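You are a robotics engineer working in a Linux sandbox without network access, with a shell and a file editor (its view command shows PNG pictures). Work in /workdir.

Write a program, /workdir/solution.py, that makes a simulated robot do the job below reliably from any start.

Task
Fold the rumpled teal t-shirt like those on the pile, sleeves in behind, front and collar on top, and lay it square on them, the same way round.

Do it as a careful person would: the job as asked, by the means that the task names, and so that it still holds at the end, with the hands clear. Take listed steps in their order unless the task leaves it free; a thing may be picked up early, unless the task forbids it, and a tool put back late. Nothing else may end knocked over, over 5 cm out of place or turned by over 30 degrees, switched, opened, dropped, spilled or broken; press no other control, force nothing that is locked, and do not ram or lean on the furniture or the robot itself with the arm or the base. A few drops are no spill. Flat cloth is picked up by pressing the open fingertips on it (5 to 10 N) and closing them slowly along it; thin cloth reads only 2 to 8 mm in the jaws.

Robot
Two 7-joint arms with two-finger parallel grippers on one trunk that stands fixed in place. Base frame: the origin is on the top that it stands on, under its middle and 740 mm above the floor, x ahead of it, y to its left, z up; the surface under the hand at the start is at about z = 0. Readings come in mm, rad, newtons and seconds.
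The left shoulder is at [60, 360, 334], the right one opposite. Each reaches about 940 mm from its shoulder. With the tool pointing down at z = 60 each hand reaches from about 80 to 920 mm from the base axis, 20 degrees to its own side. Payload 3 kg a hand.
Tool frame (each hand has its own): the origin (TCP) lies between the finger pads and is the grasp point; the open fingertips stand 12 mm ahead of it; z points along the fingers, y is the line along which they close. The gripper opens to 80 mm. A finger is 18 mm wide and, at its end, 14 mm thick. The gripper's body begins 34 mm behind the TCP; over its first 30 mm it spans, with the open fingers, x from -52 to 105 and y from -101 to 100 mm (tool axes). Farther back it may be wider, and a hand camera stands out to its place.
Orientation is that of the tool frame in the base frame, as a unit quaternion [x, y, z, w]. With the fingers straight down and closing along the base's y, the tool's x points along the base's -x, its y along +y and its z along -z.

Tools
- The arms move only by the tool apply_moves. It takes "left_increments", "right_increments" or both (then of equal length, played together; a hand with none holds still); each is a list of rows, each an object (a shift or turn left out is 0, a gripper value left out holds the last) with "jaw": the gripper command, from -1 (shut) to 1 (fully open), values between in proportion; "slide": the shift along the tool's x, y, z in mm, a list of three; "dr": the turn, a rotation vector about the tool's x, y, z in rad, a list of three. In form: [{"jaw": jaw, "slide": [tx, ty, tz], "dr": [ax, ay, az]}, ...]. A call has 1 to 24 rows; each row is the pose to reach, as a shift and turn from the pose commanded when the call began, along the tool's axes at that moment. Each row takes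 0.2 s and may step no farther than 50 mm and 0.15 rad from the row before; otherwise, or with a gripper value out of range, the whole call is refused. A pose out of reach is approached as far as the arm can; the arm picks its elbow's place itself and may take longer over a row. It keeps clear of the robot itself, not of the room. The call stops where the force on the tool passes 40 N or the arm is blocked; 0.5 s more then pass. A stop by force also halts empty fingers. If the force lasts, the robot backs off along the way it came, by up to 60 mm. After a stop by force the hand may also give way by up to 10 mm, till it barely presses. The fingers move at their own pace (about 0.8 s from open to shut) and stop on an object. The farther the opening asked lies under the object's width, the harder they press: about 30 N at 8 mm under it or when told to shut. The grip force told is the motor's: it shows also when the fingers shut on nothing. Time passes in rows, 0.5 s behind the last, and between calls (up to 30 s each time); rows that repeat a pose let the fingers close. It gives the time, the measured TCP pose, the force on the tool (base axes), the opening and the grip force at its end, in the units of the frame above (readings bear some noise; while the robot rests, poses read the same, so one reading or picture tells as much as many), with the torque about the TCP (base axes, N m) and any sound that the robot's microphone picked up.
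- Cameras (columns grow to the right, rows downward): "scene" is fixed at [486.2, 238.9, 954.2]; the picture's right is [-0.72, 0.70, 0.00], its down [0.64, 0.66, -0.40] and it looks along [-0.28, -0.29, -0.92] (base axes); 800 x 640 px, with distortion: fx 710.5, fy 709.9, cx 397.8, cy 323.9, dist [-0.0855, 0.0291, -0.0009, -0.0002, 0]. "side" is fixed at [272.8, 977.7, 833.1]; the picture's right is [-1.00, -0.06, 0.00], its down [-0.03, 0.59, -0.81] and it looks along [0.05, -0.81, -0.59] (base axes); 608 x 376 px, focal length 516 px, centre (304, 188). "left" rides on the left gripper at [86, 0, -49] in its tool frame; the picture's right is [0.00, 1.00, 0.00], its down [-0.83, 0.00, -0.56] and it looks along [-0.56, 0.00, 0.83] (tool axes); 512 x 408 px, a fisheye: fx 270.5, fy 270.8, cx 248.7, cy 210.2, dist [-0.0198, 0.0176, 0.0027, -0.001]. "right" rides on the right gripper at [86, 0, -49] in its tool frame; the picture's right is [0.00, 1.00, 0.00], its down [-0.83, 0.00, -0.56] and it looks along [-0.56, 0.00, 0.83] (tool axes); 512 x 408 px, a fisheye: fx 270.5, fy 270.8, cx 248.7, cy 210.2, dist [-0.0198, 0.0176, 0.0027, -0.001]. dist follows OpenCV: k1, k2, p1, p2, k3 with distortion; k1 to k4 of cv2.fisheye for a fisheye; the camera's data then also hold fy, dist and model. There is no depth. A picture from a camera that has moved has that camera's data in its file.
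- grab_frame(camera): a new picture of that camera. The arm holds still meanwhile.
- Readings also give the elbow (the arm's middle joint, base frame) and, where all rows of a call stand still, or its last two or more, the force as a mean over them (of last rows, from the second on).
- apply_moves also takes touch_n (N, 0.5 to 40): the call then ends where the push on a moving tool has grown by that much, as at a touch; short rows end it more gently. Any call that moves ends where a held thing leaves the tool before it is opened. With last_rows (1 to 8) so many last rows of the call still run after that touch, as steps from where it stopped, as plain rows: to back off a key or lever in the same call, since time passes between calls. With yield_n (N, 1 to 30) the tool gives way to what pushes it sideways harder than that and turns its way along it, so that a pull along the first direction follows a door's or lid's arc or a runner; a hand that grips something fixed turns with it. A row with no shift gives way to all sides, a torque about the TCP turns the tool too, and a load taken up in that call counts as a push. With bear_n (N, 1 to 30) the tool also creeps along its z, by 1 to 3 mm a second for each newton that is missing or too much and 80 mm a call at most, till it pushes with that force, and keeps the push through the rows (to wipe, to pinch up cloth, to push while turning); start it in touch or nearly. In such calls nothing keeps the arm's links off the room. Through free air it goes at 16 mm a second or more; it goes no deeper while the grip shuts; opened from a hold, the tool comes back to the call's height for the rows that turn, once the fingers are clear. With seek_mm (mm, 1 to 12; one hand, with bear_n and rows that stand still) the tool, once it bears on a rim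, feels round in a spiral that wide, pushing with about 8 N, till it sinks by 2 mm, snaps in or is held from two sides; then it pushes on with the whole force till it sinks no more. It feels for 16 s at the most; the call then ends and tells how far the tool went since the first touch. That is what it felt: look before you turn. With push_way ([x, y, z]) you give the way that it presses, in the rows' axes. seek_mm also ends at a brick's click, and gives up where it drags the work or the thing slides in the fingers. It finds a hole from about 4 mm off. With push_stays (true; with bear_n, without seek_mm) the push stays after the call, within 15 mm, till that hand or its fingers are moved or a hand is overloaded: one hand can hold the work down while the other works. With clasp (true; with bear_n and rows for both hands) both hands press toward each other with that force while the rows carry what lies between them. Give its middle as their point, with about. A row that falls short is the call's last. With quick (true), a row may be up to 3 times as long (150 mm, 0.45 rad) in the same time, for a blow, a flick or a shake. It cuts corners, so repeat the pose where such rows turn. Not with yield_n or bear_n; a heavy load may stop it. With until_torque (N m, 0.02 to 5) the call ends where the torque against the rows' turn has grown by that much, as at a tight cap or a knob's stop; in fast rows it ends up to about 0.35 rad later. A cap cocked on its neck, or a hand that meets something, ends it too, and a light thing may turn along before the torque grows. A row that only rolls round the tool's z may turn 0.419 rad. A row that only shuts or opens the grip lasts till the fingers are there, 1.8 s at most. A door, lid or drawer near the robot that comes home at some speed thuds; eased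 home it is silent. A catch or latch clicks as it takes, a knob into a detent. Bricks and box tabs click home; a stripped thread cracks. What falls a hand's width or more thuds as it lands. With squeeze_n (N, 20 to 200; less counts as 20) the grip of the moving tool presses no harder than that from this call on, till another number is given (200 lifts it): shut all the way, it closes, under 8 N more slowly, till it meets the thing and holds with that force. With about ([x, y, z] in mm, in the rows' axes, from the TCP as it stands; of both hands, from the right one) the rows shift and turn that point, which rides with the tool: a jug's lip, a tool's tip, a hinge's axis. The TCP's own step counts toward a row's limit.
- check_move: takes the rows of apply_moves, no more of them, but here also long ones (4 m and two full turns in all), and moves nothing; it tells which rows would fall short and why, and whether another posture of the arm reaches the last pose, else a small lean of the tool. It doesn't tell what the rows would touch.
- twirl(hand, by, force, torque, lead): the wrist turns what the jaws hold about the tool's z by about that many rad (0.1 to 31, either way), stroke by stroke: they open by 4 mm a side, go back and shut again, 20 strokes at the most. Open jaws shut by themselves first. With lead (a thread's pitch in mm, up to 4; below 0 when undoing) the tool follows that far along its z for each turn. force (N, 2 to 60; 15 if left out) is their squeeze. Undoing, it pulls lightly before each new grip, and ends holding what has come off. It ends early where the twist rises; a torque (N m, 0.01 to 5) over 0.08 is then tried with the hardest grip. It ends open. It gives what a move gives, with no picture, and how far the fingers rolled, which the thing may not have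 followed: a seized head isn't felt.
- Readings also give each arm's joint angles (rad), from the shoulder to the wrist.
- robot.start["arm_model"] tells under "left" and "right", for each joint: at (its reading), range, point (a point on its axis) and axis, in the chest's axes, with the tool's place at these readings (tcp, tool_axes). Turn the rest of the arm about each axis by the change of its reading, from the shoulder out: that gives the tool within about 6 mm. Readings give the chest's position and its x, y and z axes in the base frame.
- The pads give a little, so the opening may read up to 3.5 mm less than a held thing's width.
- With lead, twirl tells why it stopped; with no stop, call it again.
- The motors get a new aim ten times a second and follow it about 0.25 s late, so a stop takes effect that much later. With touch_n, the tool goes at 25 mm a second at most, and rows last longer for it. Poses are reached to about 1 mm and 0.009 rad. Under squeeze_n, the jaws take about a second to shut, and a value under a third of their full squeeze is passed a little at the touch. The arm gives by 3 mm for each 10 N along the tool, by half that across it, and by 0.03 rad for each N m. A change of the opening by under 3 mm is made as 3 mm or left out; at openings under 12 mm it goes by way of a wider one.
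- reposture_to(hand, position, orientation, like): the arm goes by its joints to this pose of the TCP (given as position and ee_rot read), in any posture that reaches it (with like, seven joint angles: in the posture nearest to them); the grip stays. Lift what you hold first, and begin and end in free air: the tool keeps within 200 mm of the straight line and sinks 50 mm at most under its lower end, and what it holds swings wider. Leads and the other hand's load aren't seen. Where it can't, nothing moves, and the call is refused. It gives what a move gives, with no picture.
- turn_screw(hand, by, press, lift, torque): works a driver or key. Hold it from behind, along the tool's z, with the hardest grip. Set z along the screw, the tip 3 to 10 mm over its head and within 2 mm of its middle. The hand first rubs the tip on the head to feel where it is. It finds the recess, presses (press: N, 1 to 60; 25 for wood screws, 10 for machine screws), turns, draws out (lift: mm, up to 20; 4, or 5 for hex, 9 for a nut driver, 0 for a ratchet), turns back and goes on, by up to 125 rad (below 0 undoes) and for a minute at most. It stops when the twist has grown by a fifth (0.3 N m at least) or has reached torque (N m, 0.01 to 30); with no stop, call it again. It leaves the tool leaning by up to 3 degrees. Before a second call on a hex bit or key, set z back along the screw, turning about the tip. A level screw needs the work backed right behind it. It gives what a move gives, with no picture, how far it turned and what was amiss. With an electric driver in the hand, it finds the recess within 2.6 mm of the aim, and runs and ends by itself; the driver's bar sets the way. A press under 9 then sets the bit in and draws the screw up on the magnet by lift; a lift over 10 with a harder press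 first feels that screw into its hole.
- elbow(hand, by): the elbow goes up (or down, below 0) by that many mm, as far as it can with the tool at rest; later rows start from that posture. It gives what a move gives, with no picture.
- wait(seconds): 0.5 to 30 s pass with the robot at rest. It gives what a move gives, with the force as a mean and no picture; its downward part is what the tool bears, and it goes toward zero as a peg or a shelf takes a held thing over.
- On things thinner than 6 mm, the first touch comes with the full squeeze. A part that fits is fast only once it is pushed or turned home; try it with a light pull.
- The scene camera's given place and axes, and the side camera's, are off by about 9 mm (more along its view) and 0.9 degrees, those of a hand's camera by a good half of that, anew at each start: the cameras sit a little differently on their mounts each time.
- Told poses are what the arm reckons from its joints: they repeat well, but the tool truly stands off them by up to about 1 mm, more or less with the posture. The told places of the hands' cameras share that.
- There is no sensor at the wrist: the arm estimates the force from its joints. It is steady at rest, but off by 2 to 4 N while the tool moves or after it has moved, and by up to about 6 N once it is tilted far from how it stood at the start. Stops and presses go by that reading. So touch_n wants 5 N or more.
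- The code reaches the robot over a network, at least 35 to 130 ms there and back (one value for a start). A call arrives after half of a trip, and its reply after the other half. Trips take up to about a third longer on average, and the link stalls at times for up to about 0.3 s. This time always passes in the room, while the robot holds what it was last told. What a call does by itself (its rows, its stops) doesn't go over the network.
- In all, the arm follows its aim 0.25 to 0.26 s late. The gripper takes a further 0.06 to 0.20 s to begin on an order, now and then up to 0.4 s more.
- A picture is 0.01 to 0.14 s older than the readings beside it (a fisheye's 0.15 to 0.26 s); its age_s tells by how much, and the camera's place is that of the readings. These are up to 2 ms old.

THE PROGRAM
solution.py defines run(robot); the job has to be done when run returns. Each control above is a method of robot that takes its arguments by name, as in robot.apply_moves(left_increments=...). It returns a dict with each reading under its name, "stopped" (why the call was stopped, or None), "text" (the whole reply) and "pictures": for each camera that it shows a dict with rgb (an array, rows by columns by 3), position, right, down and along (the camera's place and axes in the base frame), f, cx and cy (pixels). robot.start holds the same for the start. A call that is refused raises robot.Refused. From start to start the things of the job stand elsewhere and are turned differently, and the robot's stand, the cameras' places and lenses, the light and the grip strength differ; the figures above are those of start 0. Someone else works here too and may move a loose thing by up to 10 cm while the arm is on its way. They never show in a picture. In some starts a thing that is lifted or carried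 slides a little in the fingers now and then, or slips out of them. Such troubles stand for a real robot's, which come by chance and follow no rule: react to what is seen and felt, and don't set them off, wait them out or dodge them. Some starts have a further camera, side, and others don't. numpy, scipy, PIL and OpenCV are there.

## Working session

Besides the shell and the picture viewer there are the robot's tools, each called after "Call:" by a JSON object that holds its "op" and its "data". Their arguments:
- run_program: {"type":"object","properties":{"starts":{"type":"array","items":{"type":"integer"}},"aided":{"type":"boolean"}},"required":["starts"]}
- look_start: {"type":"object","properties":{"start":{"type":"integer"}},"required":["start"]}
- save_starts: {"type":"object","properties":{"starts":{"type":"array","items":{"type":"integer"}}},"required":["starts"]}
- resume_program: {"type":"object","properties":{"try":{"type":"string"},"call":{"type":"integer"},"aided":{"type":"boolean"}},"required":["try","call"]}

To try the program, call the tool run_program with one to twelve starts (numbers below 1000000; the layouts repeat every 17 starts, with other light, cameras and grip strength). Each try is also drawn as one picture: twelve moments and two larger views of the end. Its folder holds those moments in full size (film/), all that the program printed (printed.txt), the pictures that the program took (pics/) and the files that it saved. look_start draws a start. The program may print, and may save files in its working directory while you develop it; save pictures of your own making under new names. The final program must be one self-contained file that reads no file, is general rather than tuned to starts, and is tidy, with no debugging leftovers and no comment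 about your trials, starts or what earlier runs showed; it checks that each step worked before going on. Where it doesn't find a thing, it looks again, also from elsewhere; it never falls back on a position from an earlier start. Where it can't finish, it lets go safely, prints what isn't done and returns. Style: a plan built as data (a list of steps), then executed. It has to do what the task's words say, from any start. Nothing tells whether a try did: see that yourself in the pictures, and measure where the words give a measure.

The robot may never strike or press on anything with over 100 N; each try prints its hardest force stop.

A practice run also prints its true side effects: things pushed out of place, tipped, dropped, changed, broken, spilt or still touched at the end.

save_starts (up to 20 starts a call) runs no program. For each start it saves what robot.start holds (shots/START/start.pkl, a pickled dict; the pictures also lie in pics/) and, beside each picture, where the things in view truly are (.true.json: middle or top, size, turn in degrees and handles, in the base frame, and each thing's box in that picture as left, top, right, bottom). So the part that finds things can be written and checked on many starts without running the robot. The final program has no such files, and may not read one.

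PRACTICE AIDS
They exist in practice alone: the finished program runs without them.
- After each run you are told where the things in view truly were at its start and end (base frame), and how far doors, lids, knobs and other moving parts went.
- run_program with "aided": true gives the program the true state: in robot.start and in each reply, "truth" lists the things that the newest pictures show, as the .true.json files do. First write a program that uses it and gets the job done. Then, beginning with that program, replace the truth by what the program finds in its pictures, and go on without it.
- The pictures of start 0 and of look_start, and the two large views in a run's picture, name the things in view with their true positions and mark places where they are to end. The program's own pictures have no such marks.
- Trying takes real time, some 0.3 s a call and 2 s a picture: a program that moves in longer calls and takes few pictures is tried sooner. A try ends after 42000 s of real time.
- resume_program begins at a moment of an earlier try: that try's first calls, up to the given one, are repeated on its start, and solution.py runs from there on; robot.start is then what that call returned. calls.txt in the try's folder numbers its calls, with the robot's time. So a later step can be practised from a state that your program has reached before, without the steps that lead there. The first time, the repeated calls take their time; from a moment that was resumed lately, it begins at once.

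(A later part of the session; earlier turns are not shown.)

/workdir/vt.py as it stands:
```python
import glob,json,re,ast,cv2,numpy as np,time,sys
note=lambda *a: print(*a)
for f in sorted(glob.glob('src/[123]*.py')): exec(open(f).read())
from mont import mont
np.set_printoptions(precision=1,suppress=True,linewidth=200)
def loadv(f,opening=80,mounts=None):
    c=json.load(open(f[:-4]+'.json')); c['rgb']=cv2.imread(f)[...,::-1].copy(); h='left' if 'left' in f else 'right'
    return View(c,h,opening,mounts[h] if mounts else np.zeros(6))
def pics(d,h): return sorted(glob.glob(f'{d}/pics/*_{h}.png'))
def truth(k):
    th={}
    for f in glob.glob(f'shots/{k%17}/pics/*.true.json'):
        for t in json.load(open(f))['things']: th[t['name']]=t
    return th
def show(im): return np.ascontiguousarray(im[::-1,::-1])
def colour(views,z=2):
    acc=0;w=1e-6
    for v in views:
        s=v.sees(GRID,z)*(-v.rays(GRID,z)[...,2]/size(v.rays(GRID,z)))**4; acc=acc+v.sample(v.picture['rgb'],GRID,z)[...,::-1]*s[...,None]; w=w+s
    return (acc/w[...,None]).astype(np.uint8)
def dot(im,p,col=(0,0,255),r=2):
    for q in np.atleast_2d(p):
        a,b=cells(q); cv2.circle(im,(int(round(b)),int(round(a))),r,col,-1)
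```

```bash
cd /workdir && cat src/4_arms.py src/5_steps.py
```

```text
# ---------------------------------------------------------------- arms

Pose = namedtuple('Pose', 'position turn opening')
OPEN, SHUT = 80, 0
TOUCH = 19    # TCP height at which the open fingertips are just over cloth on the table
BODY = [(x, y, -34) for x in (-30, 30) for y in (-100, 100)] + [(105, 0, -34)]


def pointing(yaw, lean=(0, 0)):
    """The tool pointing down and turned by yaw, with its top leant so far along x and y."""
    tilt = Rotation.from_rotvec(np.radians([-lean[1], lean[0], 0]))
    return tilt * Rotation.from_euler('z', yaw, degrees=True) * Rotation.from_quat([0, 1, 0, 0])


def abreast(places, facing, z, spread=0, back=0, opening=None):
    """Both hands at their places, cameras outward, fingers closing along the heading that they face.

    Their tops lean apart by spread and backward by back; these and z may be given for each hand.
    """
    poses = {}
    for hand, place, *each in zip(HANDS, places, *(np.broadcast_to(value, 2) for value in (z, spread, back))):
        height, apart, behind = each
        lean = SIDE[hand] * apart * way(facing + 90) - behind * way(facing)
        poses[hand] = Pose(at(place, height), pointing(facing - 90 * SIDE[hand], lean), opening)
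    return poses


def pair(frame, width, z, spread=0, back=0, opening=None):
    return abreast(frame.point(0, np.array([width, -width]) / 2), frame.degrees, z, spread, back, opening)


def between(poses):
    """The frame midway between the hands, facing square to the line that joins them."""
    left, right = (poses[hand].position[:2] for hand in HANDS)
    return Frame((left + right) / 2, heading(left - right) - 90)


def shifted(poses, by=(0, 0), up=0, opening=None):
    return {hand: Pose(pose.position + at(by, up), pose.turn, pose.opening if opening is None else opening)
            for hand, pose in poses.items()}


def within_reach(hand, position, turn):
    """The turn, tilted no more than it takes for the arm to reach the position."""
    arm, along = position - SHOULDER[hand], turn.apply([0, 0, 1])
    tilts = Rotation.from_rotvec(np.outer(np.radians(np.arange(-60, 60.1, 0.5)), unit(np.cross(along, arm))))
    ahead = tilts.apply(along) @ arm
    wrist = np.hypot(ahead - 207, np.sqrt(np.maximum(arm @ arm - ahead ** 2, 0)) - 88)
    beyond = np.maximum(np.maximum(236 - wrist, wrist - 698), 0)
    return tilts[np.argmin(beyond + 0.1 * tilts.magnitude())] * turn


class Arms:
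    def __init__(self, robot):
        self.robot, self.readings = robot, dict(robot.start)
        self.asked = {hand: OPEN if self.opening(hand) > 12 else SHUT for hand in HANDS}
        self.floor = 0

    def opening(self, hand):
        return self.readings[hand + '_opening']

    def holds(self, hand):
        return self.asked[hand] == SHUT and self.opening(hand) > 0.7

    def poses(self, hands=HANDS):
        return {hand: Pose(np.array(self.readings[hand + '_position'], float),
                           Rotation.from_quat(self.readings[hand + '_ee_rot']), self.asked[hand]) for hand in hands}

    def picture(self, hand):
        return self.robot.grab_frame(camera=hand)['pictures'][hand]

    def send(self, tracks, **options):
        """Plays up to 24 poses for each hand and tells how far the hands end from each of them."""
        rows = {}
        for hand, now in self.poses(tracks).items():
            undo = now.turn.inv()
            rows[hand + '_increments'] = [
                dict(slide=undo.apply(pose.position - now.position).tolist(),
                     dr=(undo * pose.turn).as_rotvec().tolist(), jaw=float(pose.opening / 40 - 1))
                for pose in tracks[hand]]
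        try:
            self.readings.update(self.robot.apply_moves(**rows, **options))
        except self.robot.Refused as refusal:
            raise Trouble(f'a move was refused ({refusal})')
        self.asked.update({hand: track[-1].opening for hand, track in tracks.items()})
        return np.max([size([pose.position - now.position for pose in tracks[hand]])
                       for hand, now in self.poses(tracks).items()], axis=0)

    def play(self, tracks, **options):
        """Plays tracks of any length. A stop for slipping cloth is passed over while the fingers still hold it."""
        for _ in range(6):
            misses = self.send({hand: track[:24] for hand, track in tracks.items()}, **options)
            stop, reached = self.readings['stopped'], len(misses) - 1
            if stop and 'held thing' in str(stop) and all(self.opening(hand) > 0.7 for hand in tracks):
                reached = len(misses) - 1 - misses[::-1].argmin()
            elif stop or misses[-1] > 25:
                raise Trouble(f'a hand did not get through ({stop or "out of reach"})')
            tracks = {hand: track[reached:] for hand, track in tracks.items()}
            if not stop and all(len(track) == 1 for track in tracks.values()):
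                return
        raise Trouble('the hands keep being stopped')

    def on_the_way(self, hand, start, goal, share):
        position = start.position + (goal.position - start.position) * share
        turn = start.turn * Rotation.from_rotvec((start.turn.inv() * goal.turn).as_rotvec() * share)
        turn = within_reach(hand, position, turn)
        lowest = self.floor + 5 - turn.apply(BODY)[:, 2].min()
        return Pose(at(position, max(position[2], lowest)), turn, goal.opening)

    def go(self, *waypoints, step=40, quick=False, rest=0):
        """Moves in straight lines through waypoints, by step mm a row, and rests some rows at the last."""
        starts = self.poses(waypoints[0])
        tracks = {hand: [pose] for hand, pose in starts.items()}
        swing, shares = (0.3 if quick else 0.135), np.linspace(0, 1, 9)
        for waypoint in waypoints:
            goals = {hand: goal._replace(opening=starts[hand].opening) if goal.opening is None else goal
                     for hand, goal in waypoint.items()}
            lines = [[tracks[hand][-1]] + [self.on_the_way(hand, starts[hand], goals[hand], share) for share in shares[1:]]
                     for hand in tracks]
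            rows = np.cumsum([0] + list(np.max(
                [[max(size(b.position - a.position) / step, (a.turn.inv() * b.turn).magnitude() / swing, 1e-3)
                  for a, b in zip(line, line[1:])] for line in lines], axis=0)))
            for share in np.interp(np.linspace(0, rows[-1], int(rows[-1] + 0.999) + 1)[1:], rows, shares):
                for hand, track in tracks.items():
                    pose, before = self.on_the_way(hand, starts[hand], goals[hand], share), track[-1].turn
                    turn = (before.inv() * pose.turn).as_rotvec()
                    track.append(pose._replace(turn=before * Rotation.from_rotvec(
                        turn * min(1, 1.06 * swing / (size(turn) + 1e-9)))))
            starts = goals
        self.play({hand: track[1:] + track[-1:] * rest for hand, track in tracks.items()}, quick=quick)

    def travel(self, *waypoints):
        """Goes quickly through free air. Hands that change places keep well apart on the way."""
        now, goal = between(self.poses()), between(waypoints[0])
        turn = wrapped(goal.degrees - now.degrees)
        halfway = Frame(np.maximum((now.origin + goal.origin) / 2, (400, -200)), now.degrees + turn / 2)
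        self.go(*[pair(halfway, 320, 250, spread=12)] * int(abs(turn) > 50), *waypoints, step=90, quick=True, rest=1)

    def pinch(self, poses, inward):
        """Presses the open fingers on the cloth and closes them along it; an empty hand tries farther inward."""
        for _ in range(3):
            self.go(shifted(poses, up=12), poses)
            tracks = {}
            for hand, pose in self.poses(poses).items():
                closing = list(np.linspace(pose.opening, 13, CLOSING)[1:]) + [SHUT] * 3
                tracks[hand] = [pose] * 5 + [
                    Pose(pose.position + pose.turn.apply([RUB * (-1) ** row, 0, 0]), pose.turn, opening)
                    for row, opening in enumerate(closing)]
            self.send(tracks, bear_n=7)
            for _ in range(3):
                if self.readings['stopped'] or max(map(self.opening, poses)) > 12:
                    self.send({hand: [pose._replace(opening=SHUT)] for hand, pose in self.poses(poses).items()})
            poses = {hand: pose for hand, pose in shifted(poses, 8 * inward).items() if not self.holds(hand)}
            if not poses:
                return
            self.go(shifted(poses, up=25))
        raise Trouble('the fingers do not get hold of the cloth')

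    def carry(self, *waypoints, step=34, rest=0):
        self.go(*waypoints, step=step, rest=rest)
        if not all(map(self.holds, HANDS)):
            raise Trouble('the cloth slipped out of the fingers')

    def release(self, toward, sweep, up=60, opening=30):
        """Opens the fingers on the side toward a heading, and lets the other finger roll the pinched edge out."""
        now, toward = shifted(self.poses(), opening=opening), way(toward)
        aside = min(opening / 2 - 2, sweep)
        self.go(*[shifted(now, toward * aside * share) for share in (0.2, 0.6, 1)],
                shifted(now, toward * sweep), shifted(now, toward * (sweep + 5), 12),
                shifted(now, toward * (sweep + 5), 24), step=13)
        self.go(shifted(self.poses(), up=up - 24))


CLOSING, RUB = 4, 1.5

# ---------------------------------------------------------------- the job

def overhead(centre):
    """Poses from which the two hand cameras together see all about a place."""
    x, y = np.clip(centre, (340, -300), (480, 230))
    return abreast([(x, y + 190), (max(x, 400), y - 190)], 0, 310, spread=-10, opening=OPEN)


class Job:
    """What is known of the room and the cloth, as of the last look."""

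    def __init__(self, robot):
        self.arms, self.cameras = Arms(robot), {hand: {} for hand in HANDS}
        self.far = self.right = self.pile = None
        self.views = self.shirt = self.frame = self.width = self.packet = None

    def take_views(self):
        return [View(self.arms.picture(hand), hand, self.arms.opening(hand), **self.cameras[hand]) for hand in HANDS]

    def look(self, centre):
        """Finds the whole outline of the shirt, adding views from elsewhere while it is cut off or hidden."""
        self.views = []
        for elsewhere in ((0, 130), (0, -260), (0, 0)):
            self.arms.travel(overhead(centre))
            self.views += self.take_views()
            try:
                self.shirt = loose_shirt(self.views, self.pile, FLAT)
            except Trouble:
                centre = centre + elsewhere
                continue
            rim = outline(grown(self.shirt.mask, 6))[None]
            unseen = rim[~np.any([view.sees(rim, FLAT) for view in self.views], axis=0)]
            if len(unseen) < 25:
                return
            centre = (self.shirt.centre + unseen.mean(0)) / 2
        raise Trouble('the whole shirt is not to be seen')

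    def take_hold(self, poses, inward, approach=0):
        """Pinches the cloth, after a look from close by that it still lies where it was seen."""
        above = {hand: shifted(poses, SIDE[hand] * approach * between(poses).v, 130)[hand] for hand in HANDS}
        self.arms.travel(above, shifted(poses, up=60))
        if self.shirt.has_moved(self.take_views(), self.pile):
            self.arms.go(above)
            raise Trouble('the shirt has been moved')
        self.arms.pinch(poses, inward)


def survey(job):
    """Sees the table from several places, and with that sets the cameras right and finds the pile."""
    start = job.arms.robot.start
    views = [View(start['pictures'][hand], hand, OPEN) for hand in HANDS if hand in start['pictures']]
    for poses in SURVEY:
        job.arms.go(poses, step=90, quick=True, rest=2)
        views += job.take_views()
    mounts = calibrate(views, table_edges(views)[0])
    job.far, job.right = table_edges(views)
    job.cameras = {hand: dict(mount=mounts[hand], wood=np.median([v.wood for v in views if v.hand == hand], axis=0))
                   for hand in HANDS}
    job.pile = Pile(views)
    job.views, job.shirt = views, loose_shirt(views, job.pile, FLAT)
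    note('table', job.far, job.right, 'pile', job.pile.frame.origin, job.pile.frame.degrees, job.pile.length, job.pile.width)  #dbg


SURVEY = [
    {'left': Pose(at((340, 210), 340), pointing(0), OPEN), 'right': Pose(at((360, -230), 340), pointing(0), OPEN)},
    {'left': Pose(at((430, 330), 280), pointing(-45, (0, -5)), OPEN),
     'right': Pose(at((430, -200), 230), pointing(45, (0, 5)), OPEN)},
    overhead((420, -180)),
]


def spread_out(job):
    """Hangs the shirt by its hem and draws it out along the table, collar toward the pile."""
    places, facing, span = find_hem(job.shirt)
    poses = abreast([places[hand] for hand in HANDS], facing, TOUCH, spread=3, opening=36)
    job.take_hold(poses, -way(facing), approach=20)
    hem = between(poses)
    x = min(job.far - 22, 570) - span / 2
    top = min(job.pile.shape.border[:, 1].min() - 3, 120)
    end = max(top - 445, job.right + 25, -440)
    note('hem', places, facing, span, 'lay', x, top, end)  #dbg
    job.arms.carry(pair(Frame(hem.origin - (30, 0), facing), size(places['left'] - places['right']), 120, spread=6),
                   pair(Frame((x, (hem.origin[1] + top) / 2 - 45), 45), span, 450, spread=15),
                   pair(Frame((x, top), 90), span, 440, spread=15), step=42)
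    shot('hang')  #dbg
    job.arms.carry(pair(Frame((x, (top + end) / 2), 90), span, 235, spread=15, back=(-10, 0)),
                   pair(Frame((x, 0.2 * top + 0.8 * end), 90), span, 110, spread=(-4, 15), back=(-12, -6)),
                   pair(Frame((x, end), 90), span, (23, 21), spread=(-12, 12), back=(-12, HEM_LEAN)), step=42)
    shot('laid')  #dbg
    job.arms.release(-90, HEM_SWEEP, up=100)
    job.look(np.array([x, end + 195]))


def check_spread(job):
    job.frame = find_chest(job.views, job.shirt)
    length = job.shirt.end(job.frame, 1, 0, 80)
    note('flat', job.frame.origin, job.frame.degrees, length, job.shirt.area)  #dbg
    if abs(wrapped(job.frame.degrees + 90)) > 25 or length < 385:
        raise Trouble('the shirt does not lie flat')


def strip_place(job):
    """The frame of the first fold's line, from the collar's end on, with the shirt on the table and off the pile."""
    x_hem, x_collar = min(job.far - 268, 345), max(job.far - 340, 205)
    across = np.linspace(-10, 240, 26)
    for y in np.arange(40, -220, -5):
        frame = Frame((x_collar, y), heading((x_hem - x_collar, -345)))
        frame = frame.moved(0, -45 * frame.u[0])
        gap = job.pile.gap(frame.point(np.interp(across, (-10, 50, 140, 240), (12, 0, 0, 25)), across)).min()
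        if gap >= 75 or (gap >= 25 and frame.point(430, 0)[1] < job.right + 20):
            break
    return frame


def turn_over(job):
    """Hangs the shirt by the fold line of its far side and lays it on its front, that side now folded in."""
    frame, shirt = job.frame, job.shirt
    hem = shirt.end(frame, 1, 90, 30) - TURN_INSET
    offset, slope = shirt.side(frame, 1, 250, hem)
    places = frame.point(np.array([45, hem]), np.array([HALF + 1, offset + slope * hem - (149 - HALF - 1)]))
    span = size(places[0] - places[1]) + 4
    grip = Frame(places.mean(0), heading(places[0] - places[1]) - 90)
    job.take_hold(pair(grip, span - 4, TOUCH, spread=-4, opening=36), -grip.u)
    job.frame = strip_place(job)
    fold = job.frame.moved(45 + span / 2, 0, 90)
    note('turn', places, 'side', offset, slope, 'strip', job.frame.origin, job.frame.degrees)  #dbg
    if TAUT:  #dbg
        job.arms.carry(pair(grip.moved(-70), span - 10, 170, spread=-4), rest=2); where('slack')  #dbg
        job.arms.send({h: [pair(grip.moved(-70), span - 10 + 5 * i, 170, spread=-4, opening=SHUT)[h] for i in range(1, 8)] for h in HANDS}, touch_n=5); where('taut')  #dbg
        note('span', span, size(job.arms.poses()['left'].position - job.arms.poses()['right'].position), job.arms.readings['left_ft_force'], job.arms.readings['right_ft_force'])  #dbg
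    job.arms.carry(pair(grip.moved(-70), span, 170, spread=-4), pair(grip.moved(-130), span, 375, spread=-4),
                   pair(fold.moved(360), span, 370, spread=-4), step=38, rest=1)
    shot('up')  #dbg
    job.arms.carry(pair(fold.moved(75), span, 85, spread=-4),
                   pair(fold.moved(14), span, 24, spread=-6, back=(12, 0)), step=32)
    job.arms.release(fold.degrees + 180, 2, opening=50)
    job.look(job.frame.point(215, 150))


def check_turned(job):
    offset, slope = job.shirt.side(job.frame, -1, 50, 390)
    frame = job.frame.moved(0, offset, np.degrees(np.arctan(slope)))
    job.frame = frame.moved(job.shirt.end(frame, -1, 40))
    length = job.shirt.end(job.frame, 1, 120, 60)
    width = np.nanmedian(job.shirt.reach(job.frame, 'v', 1, np.linspace(250, length - 30, 20)))
    note('turned', job.frame.origin, job.frame.degrees, 'off', offset, slope, 'length', length, 'width', width)  #dbg
    if length < 385 or not 205 < width < 275:
        raise Trouble('the shirt does not lie flat on its front')


def fold_side(job):
    """Folds the far side in by its sleeve and its corner of the hem."""
    frame, shirt = job.frame, job.shirt
    us = np.arange(30, 200, CELL)
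    reach = ndimage.minimum_filter1d(np.nan_to_num(shirt.reach(frame, 'v', 1, us)), 15)
    reach = np.minimum(reach, (job.far - 22 - frame.point(us, 0)[:, 0]) / frame.v[0])
    sleeve = np.argmax(reach - 0.1 * np.abs(us - 80))
    hem = shirt.end(frame, 1, 205, 15) - 22
    us = np.array([us[sleeve], hem])
    vs = np.array([reach[sleeve] - 6, np.dot(shirt.side(frame, 1, hem - 70, hem + 5), (1, hem)) - 6])
    job.take_hold(abreast(frame.point(us, vs), frame.degrees + 90, TOUCH, spread=-4, opening=SIDE_OPENING), -frame.v)
    pull = np.clip(min(job.far - 208, 365) - frame.point(hem, 0)[0], 15, 70)
    frame = job.frame = frame.moved(hem, HALF + pull, -np.clip(frame.degrees + 87, 0, 10)).moved(-hem, -HALF)
    ends = 4 * HALF - vs + np.array(SIDE_SLACK)
    radii = (vs - ends) / 2
    note('side', us, vs, ends, 'pull', pull, 'aim', frame.origin, frame.degrees)  #dbg
    job.arms.carry(*[abreast(frame.point(us, vs - radii * (1 - np.cos(np.pi * share))), frame.degrees + 90,
                             TOUCH + 6 + np.array([7, 2]) * share + ARC * radii * np.sin(np.pi * share),
                             spread=-4, back=SIDE_LEAN * share)
                     for share in (0, 0.2, 0.35, 0.5, 0.65, 0.8, 1)], step=30)
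    shot('over')  #dbg
    job.arms.release(frame.degrees - 90, SIDE_SWEEP)
    job.look(frame.point(215, HALF))


def check_strip(job):
    frame, job.width = job.shirt.squared(job.frame.moved(0, HALF), 40, 390)
    job.frame = frame.moved(job.shirt.end(frame, 1, 0, 60), 0, 180)
    length = job.shirt.end(job.frame, 1, 45, 10)
    note('strip', job.frame.origin, job.frame.degrees, 'length', length, 'widths', (job.shirt.reach(job.frame, 'v', 1, np.arange(20, 420, 40)) - job.shirt.reach(job.frame, 'v', -1, np.arange(20, 420, 40))))  #dbg
    if length < 385 or not 140 < job.width < 225:
        raise Trouble('the sides are not folded in evenly')


def fold_across(job):
    """Rolls the collar half over the hem half, low enough for the sleeves to stay between the two."""
    frame, shirt, arms = job.frame, job.shirt, job.arms
    span = np.clip(job.width - 28, 148, 165)
    shoulders = np.array([shirt.end(frame, 1, side * span / 2) for side in (1, -1)])
    opening, inset = SHOULDER_GRIP
    grip, skew = frame.moved(shoulders.mean() - inset), np.degrees(np.arctan((shoulders[0] - shoulders[1]) / span))
    job.take_hold(pair(grip.moved(turn=-skew), span, TOUCH + 2, spread=14, back=2, opening=opening), -frame.u, approach=30)
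    slides = np.arange(0, 220, 5)
    slide = slides[np.argmax(size(frame.point(slides + 20, span / 2) - SHOULDER['left'][:2]) < 735)]
    span += 2
    note('across', span, shoulders, 'slide', slide)  #dbg
    arms.carry(pair(grip.moved(slide - 35, 0, -skew), span, max(ROLL, 110 * (slide > 50)), spread=(15, 20)),
               pair(grip.moved(slide - 160), span, ROLL, spread=(15, 20)),
               pair(frame.moved(slide + 120, 0, skew), span, ROLL, spread=(15, 20)), step=30, rest=1)
    shot('rolled')  #dbg
    below = Shape(teal_map(job.take_views(), FLAT + 3) & (np.abs(frame.coords(GRID)[1]) < 130) & (job.pile.gap(GRID) > 0))
    hem = frame.moved(below.end(frame, -1, 0, 60))
    job.frame = hem
    note('hem now', frame.coords(hem.origin)[0])  #dbg
    end = hem.moved(inset + opening / 2, 0, skew)
    arms.carry(pair(end.moved(35), span, min(ROLL, 70), spread=(15, 20)),
               pair(end, span, COLLAR_HEIGHT, spread=14, back=COLLAR_LEAN), step=25)
    shot('folded')  #dbg
    arms.release(frame.degrees + 180, COLLAR_SWEEP, up=70)
    job.look(hem.point(110, 0))


def check_packet(job):
    frame, job.width = job.shirt.squared(job.frame, 30, 190)
    job.frame = frame.moved(job.shirt.end(frame, 1, 0, 60))
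    length = -job.frame.coords(job.shirt.border)[0].min()
    pale = print_map(job.views, job.shirt, 12).sum() * CELL ** 2
    note('packet', job.frame.origin, job.frame.degrees, 'length', length, 'width', job.width, 'print', pale, 'area', job.shirt.area)  #dbg
    if not 170 < length < 280 or pale < 400:
        raise Trouble('the shirt is not folded in half with its front on top')


def stack(job):
    """Takes the packet by its open end, sets its fold on the pile's and lays it down from there."""
    frame, arms = job.frame, job.arms
    span = np.clip(job.width - 34, 148, 165)
    ends = np.array([job.shirt.end(frame, -1, side * span / 2) for side in (1, -1)]) + STACK_OPENING / 2 - 12
    places = frame.point(ends, np.array([span, -span]) / 2)
    job.take_hold(abreast(places, frame.degrees, TOUCH + 7, spread=13, opening=STACK_OPENING), frame.u, approach=30)
    grip, length, pile = frame.moved(ends.mean()), -ends.mean() - STACK_OPENING / 2 + 10, job.pile.frame
    span += 2
    note('stack', span, ends, 'length', length)  #dbg
    arms.carry(pair(grip.moved(60), span, 130, spread=17), pair(grip.moved(150), span, 300, spread=17),
               pair(Frame((450, pile.origin[1] - 120), (grip.degrees + pile.degrees) / 2), span, 310, spread=17),
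               pair(pile.moved(125), span, 300, spread=14), rest=1)
    shot('carried', HANDS)  #dbg
    end = pile.moved(job.pile.length / 2 - length)
    arms.floor = Pile.TOP + 24
    arms.carry(pair(pile.moved(120), span, Pile.TOP + length, spread=14),
               pair(pile.moved(40), span, Pile.TOP + 0.8 * length, spread=14),
               pair(end.moved(30), span, 115, spread=14), pair(end, span, 78, spread=14), step=25)
    shot('placed')  #dbg
    arms.release(pile.degrees + 180, STACK_SWEEP, up=70, opening=44)
    arms.floor = 0
    arms.travel(pair(pile.moved(60), 200, 220, spread=10), pair(pile.moved(max(0, 400 - pile.origin[0])), 280, 290, spread=-4, opening=OPEN))


def check_stack(job):
    job.views = job.take_views()
    verdict()  #dbg


HALF, SIDE_SLACK, ARC, SIDE_LEAN, ROLL, STACK_OPENING = 89, (40, 24), 0.78, 10, 80, 64
HEM_SWEEP, HEM_LEAN, TURN_INSET, SIDE_OPENING, SIDE_SWEEP = 45, -10, 42, 32, 35
SHOULDER_GRIP, COLLAR_HEIGHT, COLLAR_LEAN, COLLAR_SWEEP, STACK_SWEEP = (40, 10), 30, 0, 45, 20
TAUT = 0  #dbg

Step = namedtuple('Step', 'name do check')
PLAN = [
    Step('find the shirt and the pile', survey, lambda job: None),
    Step('spread the shirt out, front up', spread_out, check_spread),
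    Step('turn it over with one side folded in', turn_over, check_turned),
    Step('fold the other side in', fold_side, check_strip),
    Step('fold the collar half over the hem half', fold_across, check_packet),
    Step('lay it on the pile', stack, check_stack),
]


def run(robot):
    job = Job(robot)
    begin(job)  #dbg
    for step in PLAN[FIRST:]:
        try:
            step.do(job)
            shot('END ' + step.do.__name__, ('scene', 'side'))  #dbg
            step.check(job)
        except Trouble as trouble:
            shot('TROUBLE ' + str(trouble), ('scene', 'side', 'left', 'right'))  #dbg
            print('Not done:', step.name, '-', trouble)
            return


FIRST = 0
```

```bash
cd /workdir && cat st.py dbg.py exp/v2.py build.sh; for d in runs/009_*; do echo "== $d"; head -1 $d/log.txt | cut -c1-300; grep -E "VERDICT|NOTE|TROUBLE|span|taut|turned|packet|strip l" $d/log.txt | cut -c1-220; done
```

```text
"""Stage viewer: st.py RUN STAGE [starts...]  -> tmp/a.png (top views, robot at the bottom, +y to the left)"""
from vt import *
import os,pickle
def stages(d):
    """label of the event that follows (or precedes) each pair of hand pictures"""
    L,R=pics(d,'left')[1:],pics(d,'right')[1:]; lines=open(d+'/log.txt').read().split('\n'); out={}; n=0; last=''
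    for i,l in enumerate(lines):
        if l.startswith('['): last=l.split('] ')[1].split(' |')[0]
        if l.startswith('  pic') and l.endswith('right'):
            nx=lines[i+1]; tag='hover' if nx.startswith('moved?') else (nx.split('] ')[1].split(' |')[0] if nx.startswith('[') else 'after '+last)
            if tag=='hover': tag='hover '+str(sum(k.startswith('hover') for k in out))
            out[tag]=(L[n],R[n]); n+=1
    return out
def cal(d):
    f=d+'/cal.pkl'
    if not os.path.exists(f):
        vs=[loadv(p) for h in HANDS for p in pics(d,h)[:4]]; m=calibrate(vs,table_edges(vs)[0]); pickle.dump((m,{h:np.median([v.wood for v in vs if v.hand==h],0) for h in HANDS}),open(f,'wb'))
    return pickle.load(open(f,'rb'))
def views(d,tag,opening=80):
    m,w=cal(d); S=stages(d); key=[k for k in S if tag in k]
    if not key: return None
    out=[]
    for f,h in zip(S[key[-1]],HANDS):
        c=json.load(open(f[:-4]+'.json')); c['rgb']=cv2.imread(f)[...,::-1].copy(); out.append(View(c,h,opening,m[h],w[h]))
    return out
def top(vs,F,us,vv,z,res=1.,gain=1.5):
    G=F.point(*np.meshgrid(np.arange(us[1],us[0],-res),np.arange(vv[1],vv[0],-res),indexing='ij')); acc=0; w=1e-9
    for v in vs:
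        s=v.sees(G,z)*(-v.rays(G,z)[...,2]/size(v.rays(G,z)))**30; acc=acc+v.sample(v.picture['rgb'],G,z)[...,::-1]*s[...,None]; w=w+s
    return np.clip(acc/w[...,None]*gain,0,255).astype(np.uint8)
def logged(d,word):
    t=open(d+'/log.txt').read(); m=re.search(word+r' \[ *([-\d.]+) +([-\d.]+) *\] ([-\d.]+)',t)
    return Frame([float(m[1]),float(m[2])],float(m[3])) if m else None
def dirs(run,ks=()): return [d for d in sorted(glob.glob(f'runs/{run}_start*'),key=lambda d:int(d.split('start')[1])) if not ks or d.split('start')[1] in ks]
if __name__=='__main__':
    run,tag=sys.argv[1:3]; ims=[];lab=[]
    for d in dirs(run,sys.argv[3:]):
        vs=views(d,{'flat':'END spread_out','turned':'END turn_over','strip':'END fold_side','packet':'END fold_across','end':'after END stack'}[tag])
        if not vs: continue
        if tag=='end':
            F=logged(d,'pile'); im=top(vs,F,(-150,150),(-140,140),55,0.8)
            cv2.rectangle(im,(int(51/.8),int(40/.8)),(int(229/.8),int(260/.8)),(0,0,255),1)
        elif tag=='packet':
            F=logged(d,'packet') or logged(d,'\nstrip').moved(260); im=top(vs,F,(-260,30),(-130,130),14,0.8)
        elif tag=='strip':
            F=logged(d,'\nstrip'); im=top(vs,F,(-30,460),(-125,125),10,1.)
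        else:
            c=(vs[0].position+vs[1].position)[:2]/2; im=top(vs,Frame([410,c[1]],0),(-230,230),(-270,270),3,1.3)
        ims.append(im); lab.append(d.split('start')[1])
    cv2.imwrite('tmp/a.png',mont(ims,{'strip':6,'flat':4,'turned':4}.get(tag,4),None,lab))


# ---------------------------------------------------------------- development only
import time, pickle
np.set_printoptions(precision=1, suppress=True, linewidth=250)
LOG = open('log.txt', 'w'); JOB = None; T0 = time.time(); TRUTH = {}


def note(*a):
    print(*[round(float(x), 3) if isinstance(x, (float, np.floating)) else x for x in a], file=LOG, flush=True)


def where(tag):
    r = JOB.arms.readings
    note(f"[{r['t']:.1f} r{time.time() - T0:.0f} c{CALLS[0]}] {tag}", *[f"| {h[0]} {np.round(r[h + '_position']).astype(int).tolist()} Fz{r[h + '_ft_force'][2]:.0f} o{r[h + '_opening']:.1f}" for h in HANDS],
         '| q', *[np.round(r[h + '_joint angles'], 1).tolist() for h in HANDS])


def keep_truth(reply):
    T = reply.get('truth') or []
    for t in (T['things'] if isinstance(T, dict) else T): TRUTH[t['name']] = t


def shot(tag, cams=('side',)):
    for c in cams:
        try: JOB.arms.robot.grab_frame(camera=c)
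        except Exception: pass
    where(tag); t = TRUTH.get('teal t-shirt')
    if t: note('   own', np.array(t['own_corners']).astype(int).tolist(), 'neck', np.array(t['neck']).astype(int).tolist(), 'top', t['top_z'])


CALLS = [0]


class Spy:
    def __init__(s, robot): s.r = robot; s.start = robot.start; s.Refused = robot.Refused

    def __getattr__(s, name):
        def call(**kw):
            o = getattr(s.r, name)(**kw); CALLS[0] += 1; keep_truth(o)
            if name != 'grab_frame':
                odd = [l for l in o['text'].split('\n') if not l.startswith(('t:', 'left_', 'right_', 'chest', 'left joints', 'right joints'))]
                if odd or o['stopped']: note('  NOTE', o['stopped'], ' / '.join(odd)[:300])
                if 'bear_n' in kw: JOB.arms.readings.update(o); where('pinched')
            else: note('  pic', CALLS[0], kw['camera']) if kw['camera'] in HANDS else None
            return o
        return call


def begin(job):
    global JOB
    JOB = job; keep_truth(job.arms.robot.start); job.arms.robot = Spy(job.arms.robot)
    t = TRUTH.get('teal t-shirt'); k = None
    if t:
        C = [(337,-287),(334,-299),(315,-378),(341,-99),(336,-301),(357,-290),(316,-267),(296,-102),(337,-299),(300,-157),(316,-314),(294,-145),(309,-135),(341,-336),(297,-153),(386,-312),(370,-323)]
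        k = int(np.argmin([np.hypot(t['centre'][0] - a, t['centre'][1] - b) for a, b in C]))
    var = VARIANTS(k); globals().update(var); note('layout', k, var)


def verdict():
    t, p = TRUTH.get('teal t-shirt'), TRUTH.get('folded teal t-shirt')
    if not (t and p): return
    F = Frame(p['centre'][:2], p['yaw'] - 90); c = lambda q: np.round(np.array(F.coords(np.array(q)[..., :2])).T).astype(int).tolist()
    k = np.array(t['corners'])[:, :2]; e = k[1] - k[0]
    note('VERDICT centre', c(t['centre']), 'turn', round((heading(e) - F.degrees + 45) % 90 - 45, 1), 'box', np.round([size(e), size(k[2] - k[1])]), 'top', t['top_z'],
         'neck', c(t['neck']), t['neck'][2], 'own', c(t['own_corners']), 'open', t['lies_open'])
def VARIANTS(k):
    i = [0, 1, 2, 3, 6, 7, 9, 11, 12, 13, 14, 16, 4, 5, 8, 10, 15].index(k)
    return dict(HEM_SWEEP=(45, 60, 45)[i % 3], HEM_LEAN=(-10, 0, 28)[i % 3], TAUT=i in (1, 8), TURN_INSET=(42, 50)[i % 2],
                SIDE_SWEEP=(30, 45)[i % 2], SIDE_LEAN=(8, np.array([25, 8]))[i // 6 % 2],
                SHOULDER_GRIP=((40, 10), (30, 7), (30, 2))[i // 2 % 3], COLLAR_SWEEP=(45, 60)[i % 2], COLLAR_LEAN=(0, 12)[i // 6 % 2], ROLL=(70, 100)[i // 3 % 2],
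                STACK_OPENING=(64, 52, 76)[i % 3], STACK_SWEEP=(15, 40)[i // 2 % 2])
#!/bin/bash
# build.sh [variant file]: development build; build.sh final: the tidy program
if [ "$1" = final ]; then cat src/[1-5]*.py | grep -v '#dbg' > solution.py
else cat src/[1-5]*.py dbg.py exp/${1:-v0}.py > solution.py; fi
== runs/009_start51
layout 0 {'HEM_SWEEP': 45, 'HEM_LEAN': -10, 'TAUT': False, 'TURN_INSET': 42, 'SIDE_SWEEP': 30, 'SIDE_LEAN': 8, 'SHOULDER_GRIP': (40, 10), 'COLLAR_SWEEP': 45, 'COLLAR_LEAN': 0, 'ROLL': 70, 'STACK_OPENING': 64, 'STACK_SWEEP': 15}
turned [255.7  -7. ] -78.668 off -0.278 -0.008 length 418.952 width 286.717
[51.4 r1332 c46] TROUBLE the shirt does not lie flat on its front | l [447, 0, 312] Fz0 o79.8 | r [448, -383, 310] Fz2 o80.2 | q [0.5, 0.0, 0.3, 2.1, -0.1, 1.2, -0.7] [0.0, -0.5, -0.0, 2.6, -0.2, 1.0, -1.5]
== runs/009_start52
layout 1 {'HEM_SWEEP': 60, 'HEM_LEAN': 0, 'TAUT': True, 'TURN_INSET': 50, 'SIDE_SWEEP': 45, 'SIDE_LEAN': 8, 'SHOULDER_GRIP': (40, 10), 'COLLAR_SWEEP': 60, 'COLLAR_LEAN': 0, 'ROLL': 70, 'STACK_OPENING': 52, 'STACK_SWEEP': 15}
  NOTE stopped in row 7 (right hand): the force on the tool changed by as much as was asked; the commanded pose now lies on the row's line, as far along as the tool got stopped in row 7 (right hand): the force on the too
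[42.5 r1141 c34] taut | l [450, 1, 170] Fz-0 o4.0 | r [462, -357, 170] Fz-2 o3.7 | q [0.2, 0.2, 0.5, 2.2, -0.2, 0.8, -0.6] [-0.1, -0.1, 0.1, 2.7, -0.1, 0.6, -1.5]
span 337.488 358.808 [-1.3, -2.8, -0.3] [-0.4, 4.2, -1.5]
turned [258.8  44.2] -78.074 off 1.054 0.002 length 439.0 width 248.502
packet [ 451.  -133.2] 90.262 length 206.73 width 188.635 print 4844.0 area 38048.0
VERDICT centre [17, 0] turn 0.2 box [191. 199.] top 79.0 neck [-89, -8] 47.0 own [[-82, -47], [-72, 32], [13, -44], [11, 16]] open 0.27
== runs/009_start53
layout 2 {'HEM_SWEEP': 45, 'HEM_LEAN': 28, 'TAUT': False, 'TURN_INSET': 42, 'SIDE_SWEEP': 30, 'SIDE_LEAN': 8, 'SHOULDER_GRIP': (30, 7), 'COLLAR_SWEEP': 45, 'COLLAR_LEAN': 0, 'ROLL': 70, 'STACK_OPENING': 76, 'STACK_SWEEP': 40}
  NOTE None left hand out of reach, approached as far as the arm can: row 9 (row 9: the arm would meet the robot's body; short by 2.0 mm and 0.052 rad)
turned [ 212.1 -102.4] -77.818 off 2.952 0.007 length 424.655 width 241.702
packet [ 429.7 -130. ] 97.541 length 206.749 width 197.319 print 4200.0 area 39064.0
VERDICT centre [27, 9] turn -5.5 box [179. 205.] top 123.0 neck [-60, 38] 65.0 own [[-85, -69], [-68, 15], [40, 3], [63, -9]] open 0.24
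== runs/009_start54
layout 3 {'HEM_SWEEP': 45, 'HEM_LEAN': -10, 'TAUT': False, 'TURN_INSET': 50, 'SIDE_SWEEP': 45, 'SIDE_LEAN': 8, 'SHOULDER_GRIP': (30, 7), 'COLLAR_SWEEP': 60, 'COLLAR_LEAN': 0, 'ROLL': 100, 'STACK_OPENING': 64, 'STACK_SWEEP': 40}
turned [256.4  40.9] -78.782 off -0.088 -0.01 length 436.903 width 249.5
packet [ 445.1 -136. ] 92.16 length 205.579 width 188.415 print 4288.0 area 37512.0
VERDICT centre [6, 1] turn 7.8 box [175. 187.] top 83.0 neck [-98, -16] 54.0 own [[-91, -50], [-105, 21], [-3, -55], [6, 31]] open 0.26
== runs/009_start57
layout 6 {'HEM_SWEEP': 60, 'HEM_LEAN': 0, 'TAUT': False, 'TURN_INSET': 42, 'SIDE_SWEEP': 30, 'SIDE_LEAN': 8, 'SHOULDER_GRIP': (30, 2), 'COLLAR_SWEEP': 45, 'COLLAR_LEAN': 0, 'ROLL': 100, 'STACK_OPENING': 52, 'STACK_SWEEP': 15}
  NOTE None left hand out of reach, approached as far as the arm can: row 15 (row 15: the arm would meet the robot's body; short by 12.0 mm and 0.017 rad)
[22.8 r771 c23] TROUBLE a hand did not get through (out of reach) | l [259, -376, 74] Fz-0 o3.5 | r [530, -383, 63] Fz-2 o3.1 | q [0.9, 1.0, 0.5, 1.4, -0.4, 0.7, 1.4] [-0.1, 0.4, 0.1, 2.3, -0.1, 0.7, -3.1]
== runs/009_start58
layout 7 {'HEM_SWEEP': 45, 'HEM_LEAN': 28, 'TAUT': False, 'TURN_INSET': 50, 'SIDE_SWEEP': 45, 'SIDE_LEAN': 8, 'SHOULDER_GRIP': (30, 2), 'COLLAR_SWEEP': 60, 'COLLAR_LEAN': 0, 'ROLL': 100, 'STACK_OPENING': 76, 'STACK_SWEEP': 15}
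turned [203.5  31.3] -77.678 off -6.789 0.009 length 432.144 width 249.444
packet [ 442.3 -129.1] 90.537 length 200.527 width 192.095 print 3976.0 area 37164.0
VERDICT centre [11, -2] turn 1.2 box [184. 182.] top 91.0 neck [-81, 5] 45.0 own [[-79, -58], [-90, 28], [2, -48], [5, 38]] open 0.25
== runs/009_start60
layout 9 {'HEM_SWEEP': 45, 'HEM_LEAN': -10, 'TAUT': False, 'TURN_INSET': 42, 'SIDE_SWEEP': 30, 'SIDE_LEAN': array([25,  8]), 'SHOULDER_GRIP': (40, 10), 'COLLAR_SWEEP': 45, 'COLLAR_LEAN': 12, 'ROLL': 70, 'STACK_OPENING': 64, 'STACK_SWEEP': 40}
  NOTE None left hand out of reach, approached as far as the arm can: row 15 (row 15: the arm would meet the robot's body; short by 25.0 mm and 0.035 rad)
[23.1 r838 c23] TROUBLE a hand did not get through (out of reach) | l [259, -359, 69] Fz0 o2.6 | r [533, -375, 49] Fz0 o2.6 | q [0.7, 1.1, 0.8, 1.4, -0.7, 0.8, 1.6] [0.2, 0.4, -0.2, 2.3, -0.1, 0.6, -3.0]
== runs/009_start62
layout 11 {'HEM_SWEEP': 60, 'HEM_LEAN': 0, 'TAUT': False, 'TURN_INSET': 50, 'SIDE_SWEEP': 45, 'SIDE_LEAN': array([25,  8]), 'SHOULDER_GRIP': (40, 10), 'COLLAR_SWEEP': 60, 'COLLAR_LEAN': 12, 'ROLL': 70, 'STACK_OPENING': 52, 'STACK_SWEEP': 40}
turned [211.4 -11.7] -78.264 off 2.374 -0.001 length 420.039 width 287.035
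[48.9 r1312 c46] TROUBLE the shirt does not lie flat on its front | l [400, -2, 310] Fz2 o79.6 | r [400, -382, 311] Fz-1 o79.6 | q [-0.7, 0.7, 1.8, 2.1, -0.8, 1.5, -0.2] [-0.1, -0.6, 0.1, 2.7, -0.1, 1.0, -1.5]
== runs/009_start63
layout 12 {'HEM_SWEEP': 45, 'HEM_LEAN': 28, 'TAUT': True, 'TURN_INSET': 42, 'SIDE_SWEEP': 30, 'SIDE_LEAN': array([25,  8]), 'SHOULDER_GRIP': (30, 7), 'COLLAR_SWEEP': 45, 'COLLAR_LEAN': 12, 'ROLL': 70, 'STACK_OPENING': 76, 'STACK_SWEEP': 15}
  NOTE None left hand out of reach, approached as far as the arm can: row 2 (row 2: the arm would meet the other arm; short by 38.0 mm and 0.0 rad)
[29.4 r930 c26] TROUBLE a hand did not get through (out of reach) | l [265, -412, 86] Fz-1 o30.0 | r [538, -411, 127] Fz-1 o29.7 | q [0.7, 1.5, 1.3, 1.0, -1.2, 1.1, 1.6] [-1.0, 0.4, 0.7, 2.2, 0.2, 0.9, -3.5]
== runs/009_start64
layout 13 {'HEM_SWEEP': 45, 'HEM_LEAN': -10, 'TAUT': False, 'TURN_INSET': 50, 'SIDE_SWEEP': 45, 'SIDE_LEAN': array([25,  8]), 'SHOULDER_GRIP': (30, 7), 'COLLAR_SWEEP': 60, 'COLLAR_LEAN': 12, 'ROLL': 100, 'STACK_OPENING': 64, 'STACK_SWEEP': 15}
turned [255.7 -42.7] -78.211 off -2.428 0.0 length 432.117 width 244.558
packet [ 431.3 -112.5] 96.218 length 219.953 width 200.374 print 4092.0 area 41336.0
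VERDICT centre [11, 5] turn 7.3 box [186. 165.] top 89.0 neck [-85, 17] 64.0 own [[-92, -65], [-99, 23], [4, -44], [9, 25]] open 0.28
== runs/009_start65
layout 14 {'HEM_SWEEP': 60, 'HEM_LEAN': 0, 'TAUT': False, 'TURN_INSET': 42, 'SIDE_SWEEP': 30, 'SIDE_LEAN': array([25,  8]), 'SHOULDER_GRIP': (30, 2), 'COLLAR_SWEEP': 45, 'COLLAR_LEAN': 12, 'ROLL': 100, 'STACK_OPENING': 52, 'STACK_SWEEP': 40}
turned [205.1  11.5] -77.108 off -3.359 0.019 length 437.314 width 244.567
packet [ 418.  -108.8] 97.551 length 209.907 width 204.37 print 4548.0 area 40744.0
VERDICT centre [-11, 19] turn 8.2 box [199. 193.] top 76.0 neck [-119, 12] 51.0 own [[-95, -64], [-116, 19], [-15, -20], [-14, 33]] open 0.3
== runs/009_start67
layout 16 {'HEM_SWEEP': 45, 'HEM_LEAN': 28, 'TAUT': False, 'TURN_INSET': 50, 'SIDE_SWEEP': 45, 'SIDE_LEAN': array([25,  8]), 'SHOULDER_GRIP': (30, 2), 'COLLAR_SWEEP': 60, 'COLLAR_LEAN': 12, 'ROLL': 100, 'STACK_OPENING': 76, 'STACK_SWEEP': 40}
turned [250.4  12.7] -77.908 off -6.51 0.005 length 432.958 width 252.21
packet [ 422.7 -104.9] 104.291 length 200.532 width 195.918 print 4828.0 area 38244.0
VERDICT centre [19, 6] turn 2.8 box [185. 186.] top 88.0 neck [-73, 15] 56.0 own [[-83, -52], [-76, 41], [14, -26], [23, 23]] open 0.27
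```

```bash
cd /workdir && python st.py 009 end && cp tmp/a.png tmp/end.png && python st.py 009 packet && cp tmp/a.png tmp/packet.png && python st.py 009 strip && cp tmp/a.png tmp/strip.png && python st.py 009 turned && cp tmp/a.png tmp/turned.png && python st.py 009 flat && cp tmp/a.png tmp/flat.png; ls runs/009_start52 runs/009_start52/film
```

```text
runs/009_start52:
cal.pkl
calls.txt
film
film.png
log.txt
pics
printed.txt
solution.py

runs/009_start52/film:
00_0s.png
01_10s.png
02_25s.png
03_32s.png
04_46s.png
05_56s.png
06_68s.png
07_77s.png
08_89s.png
09_97s.png
10_108s.png
11_114s.png
```

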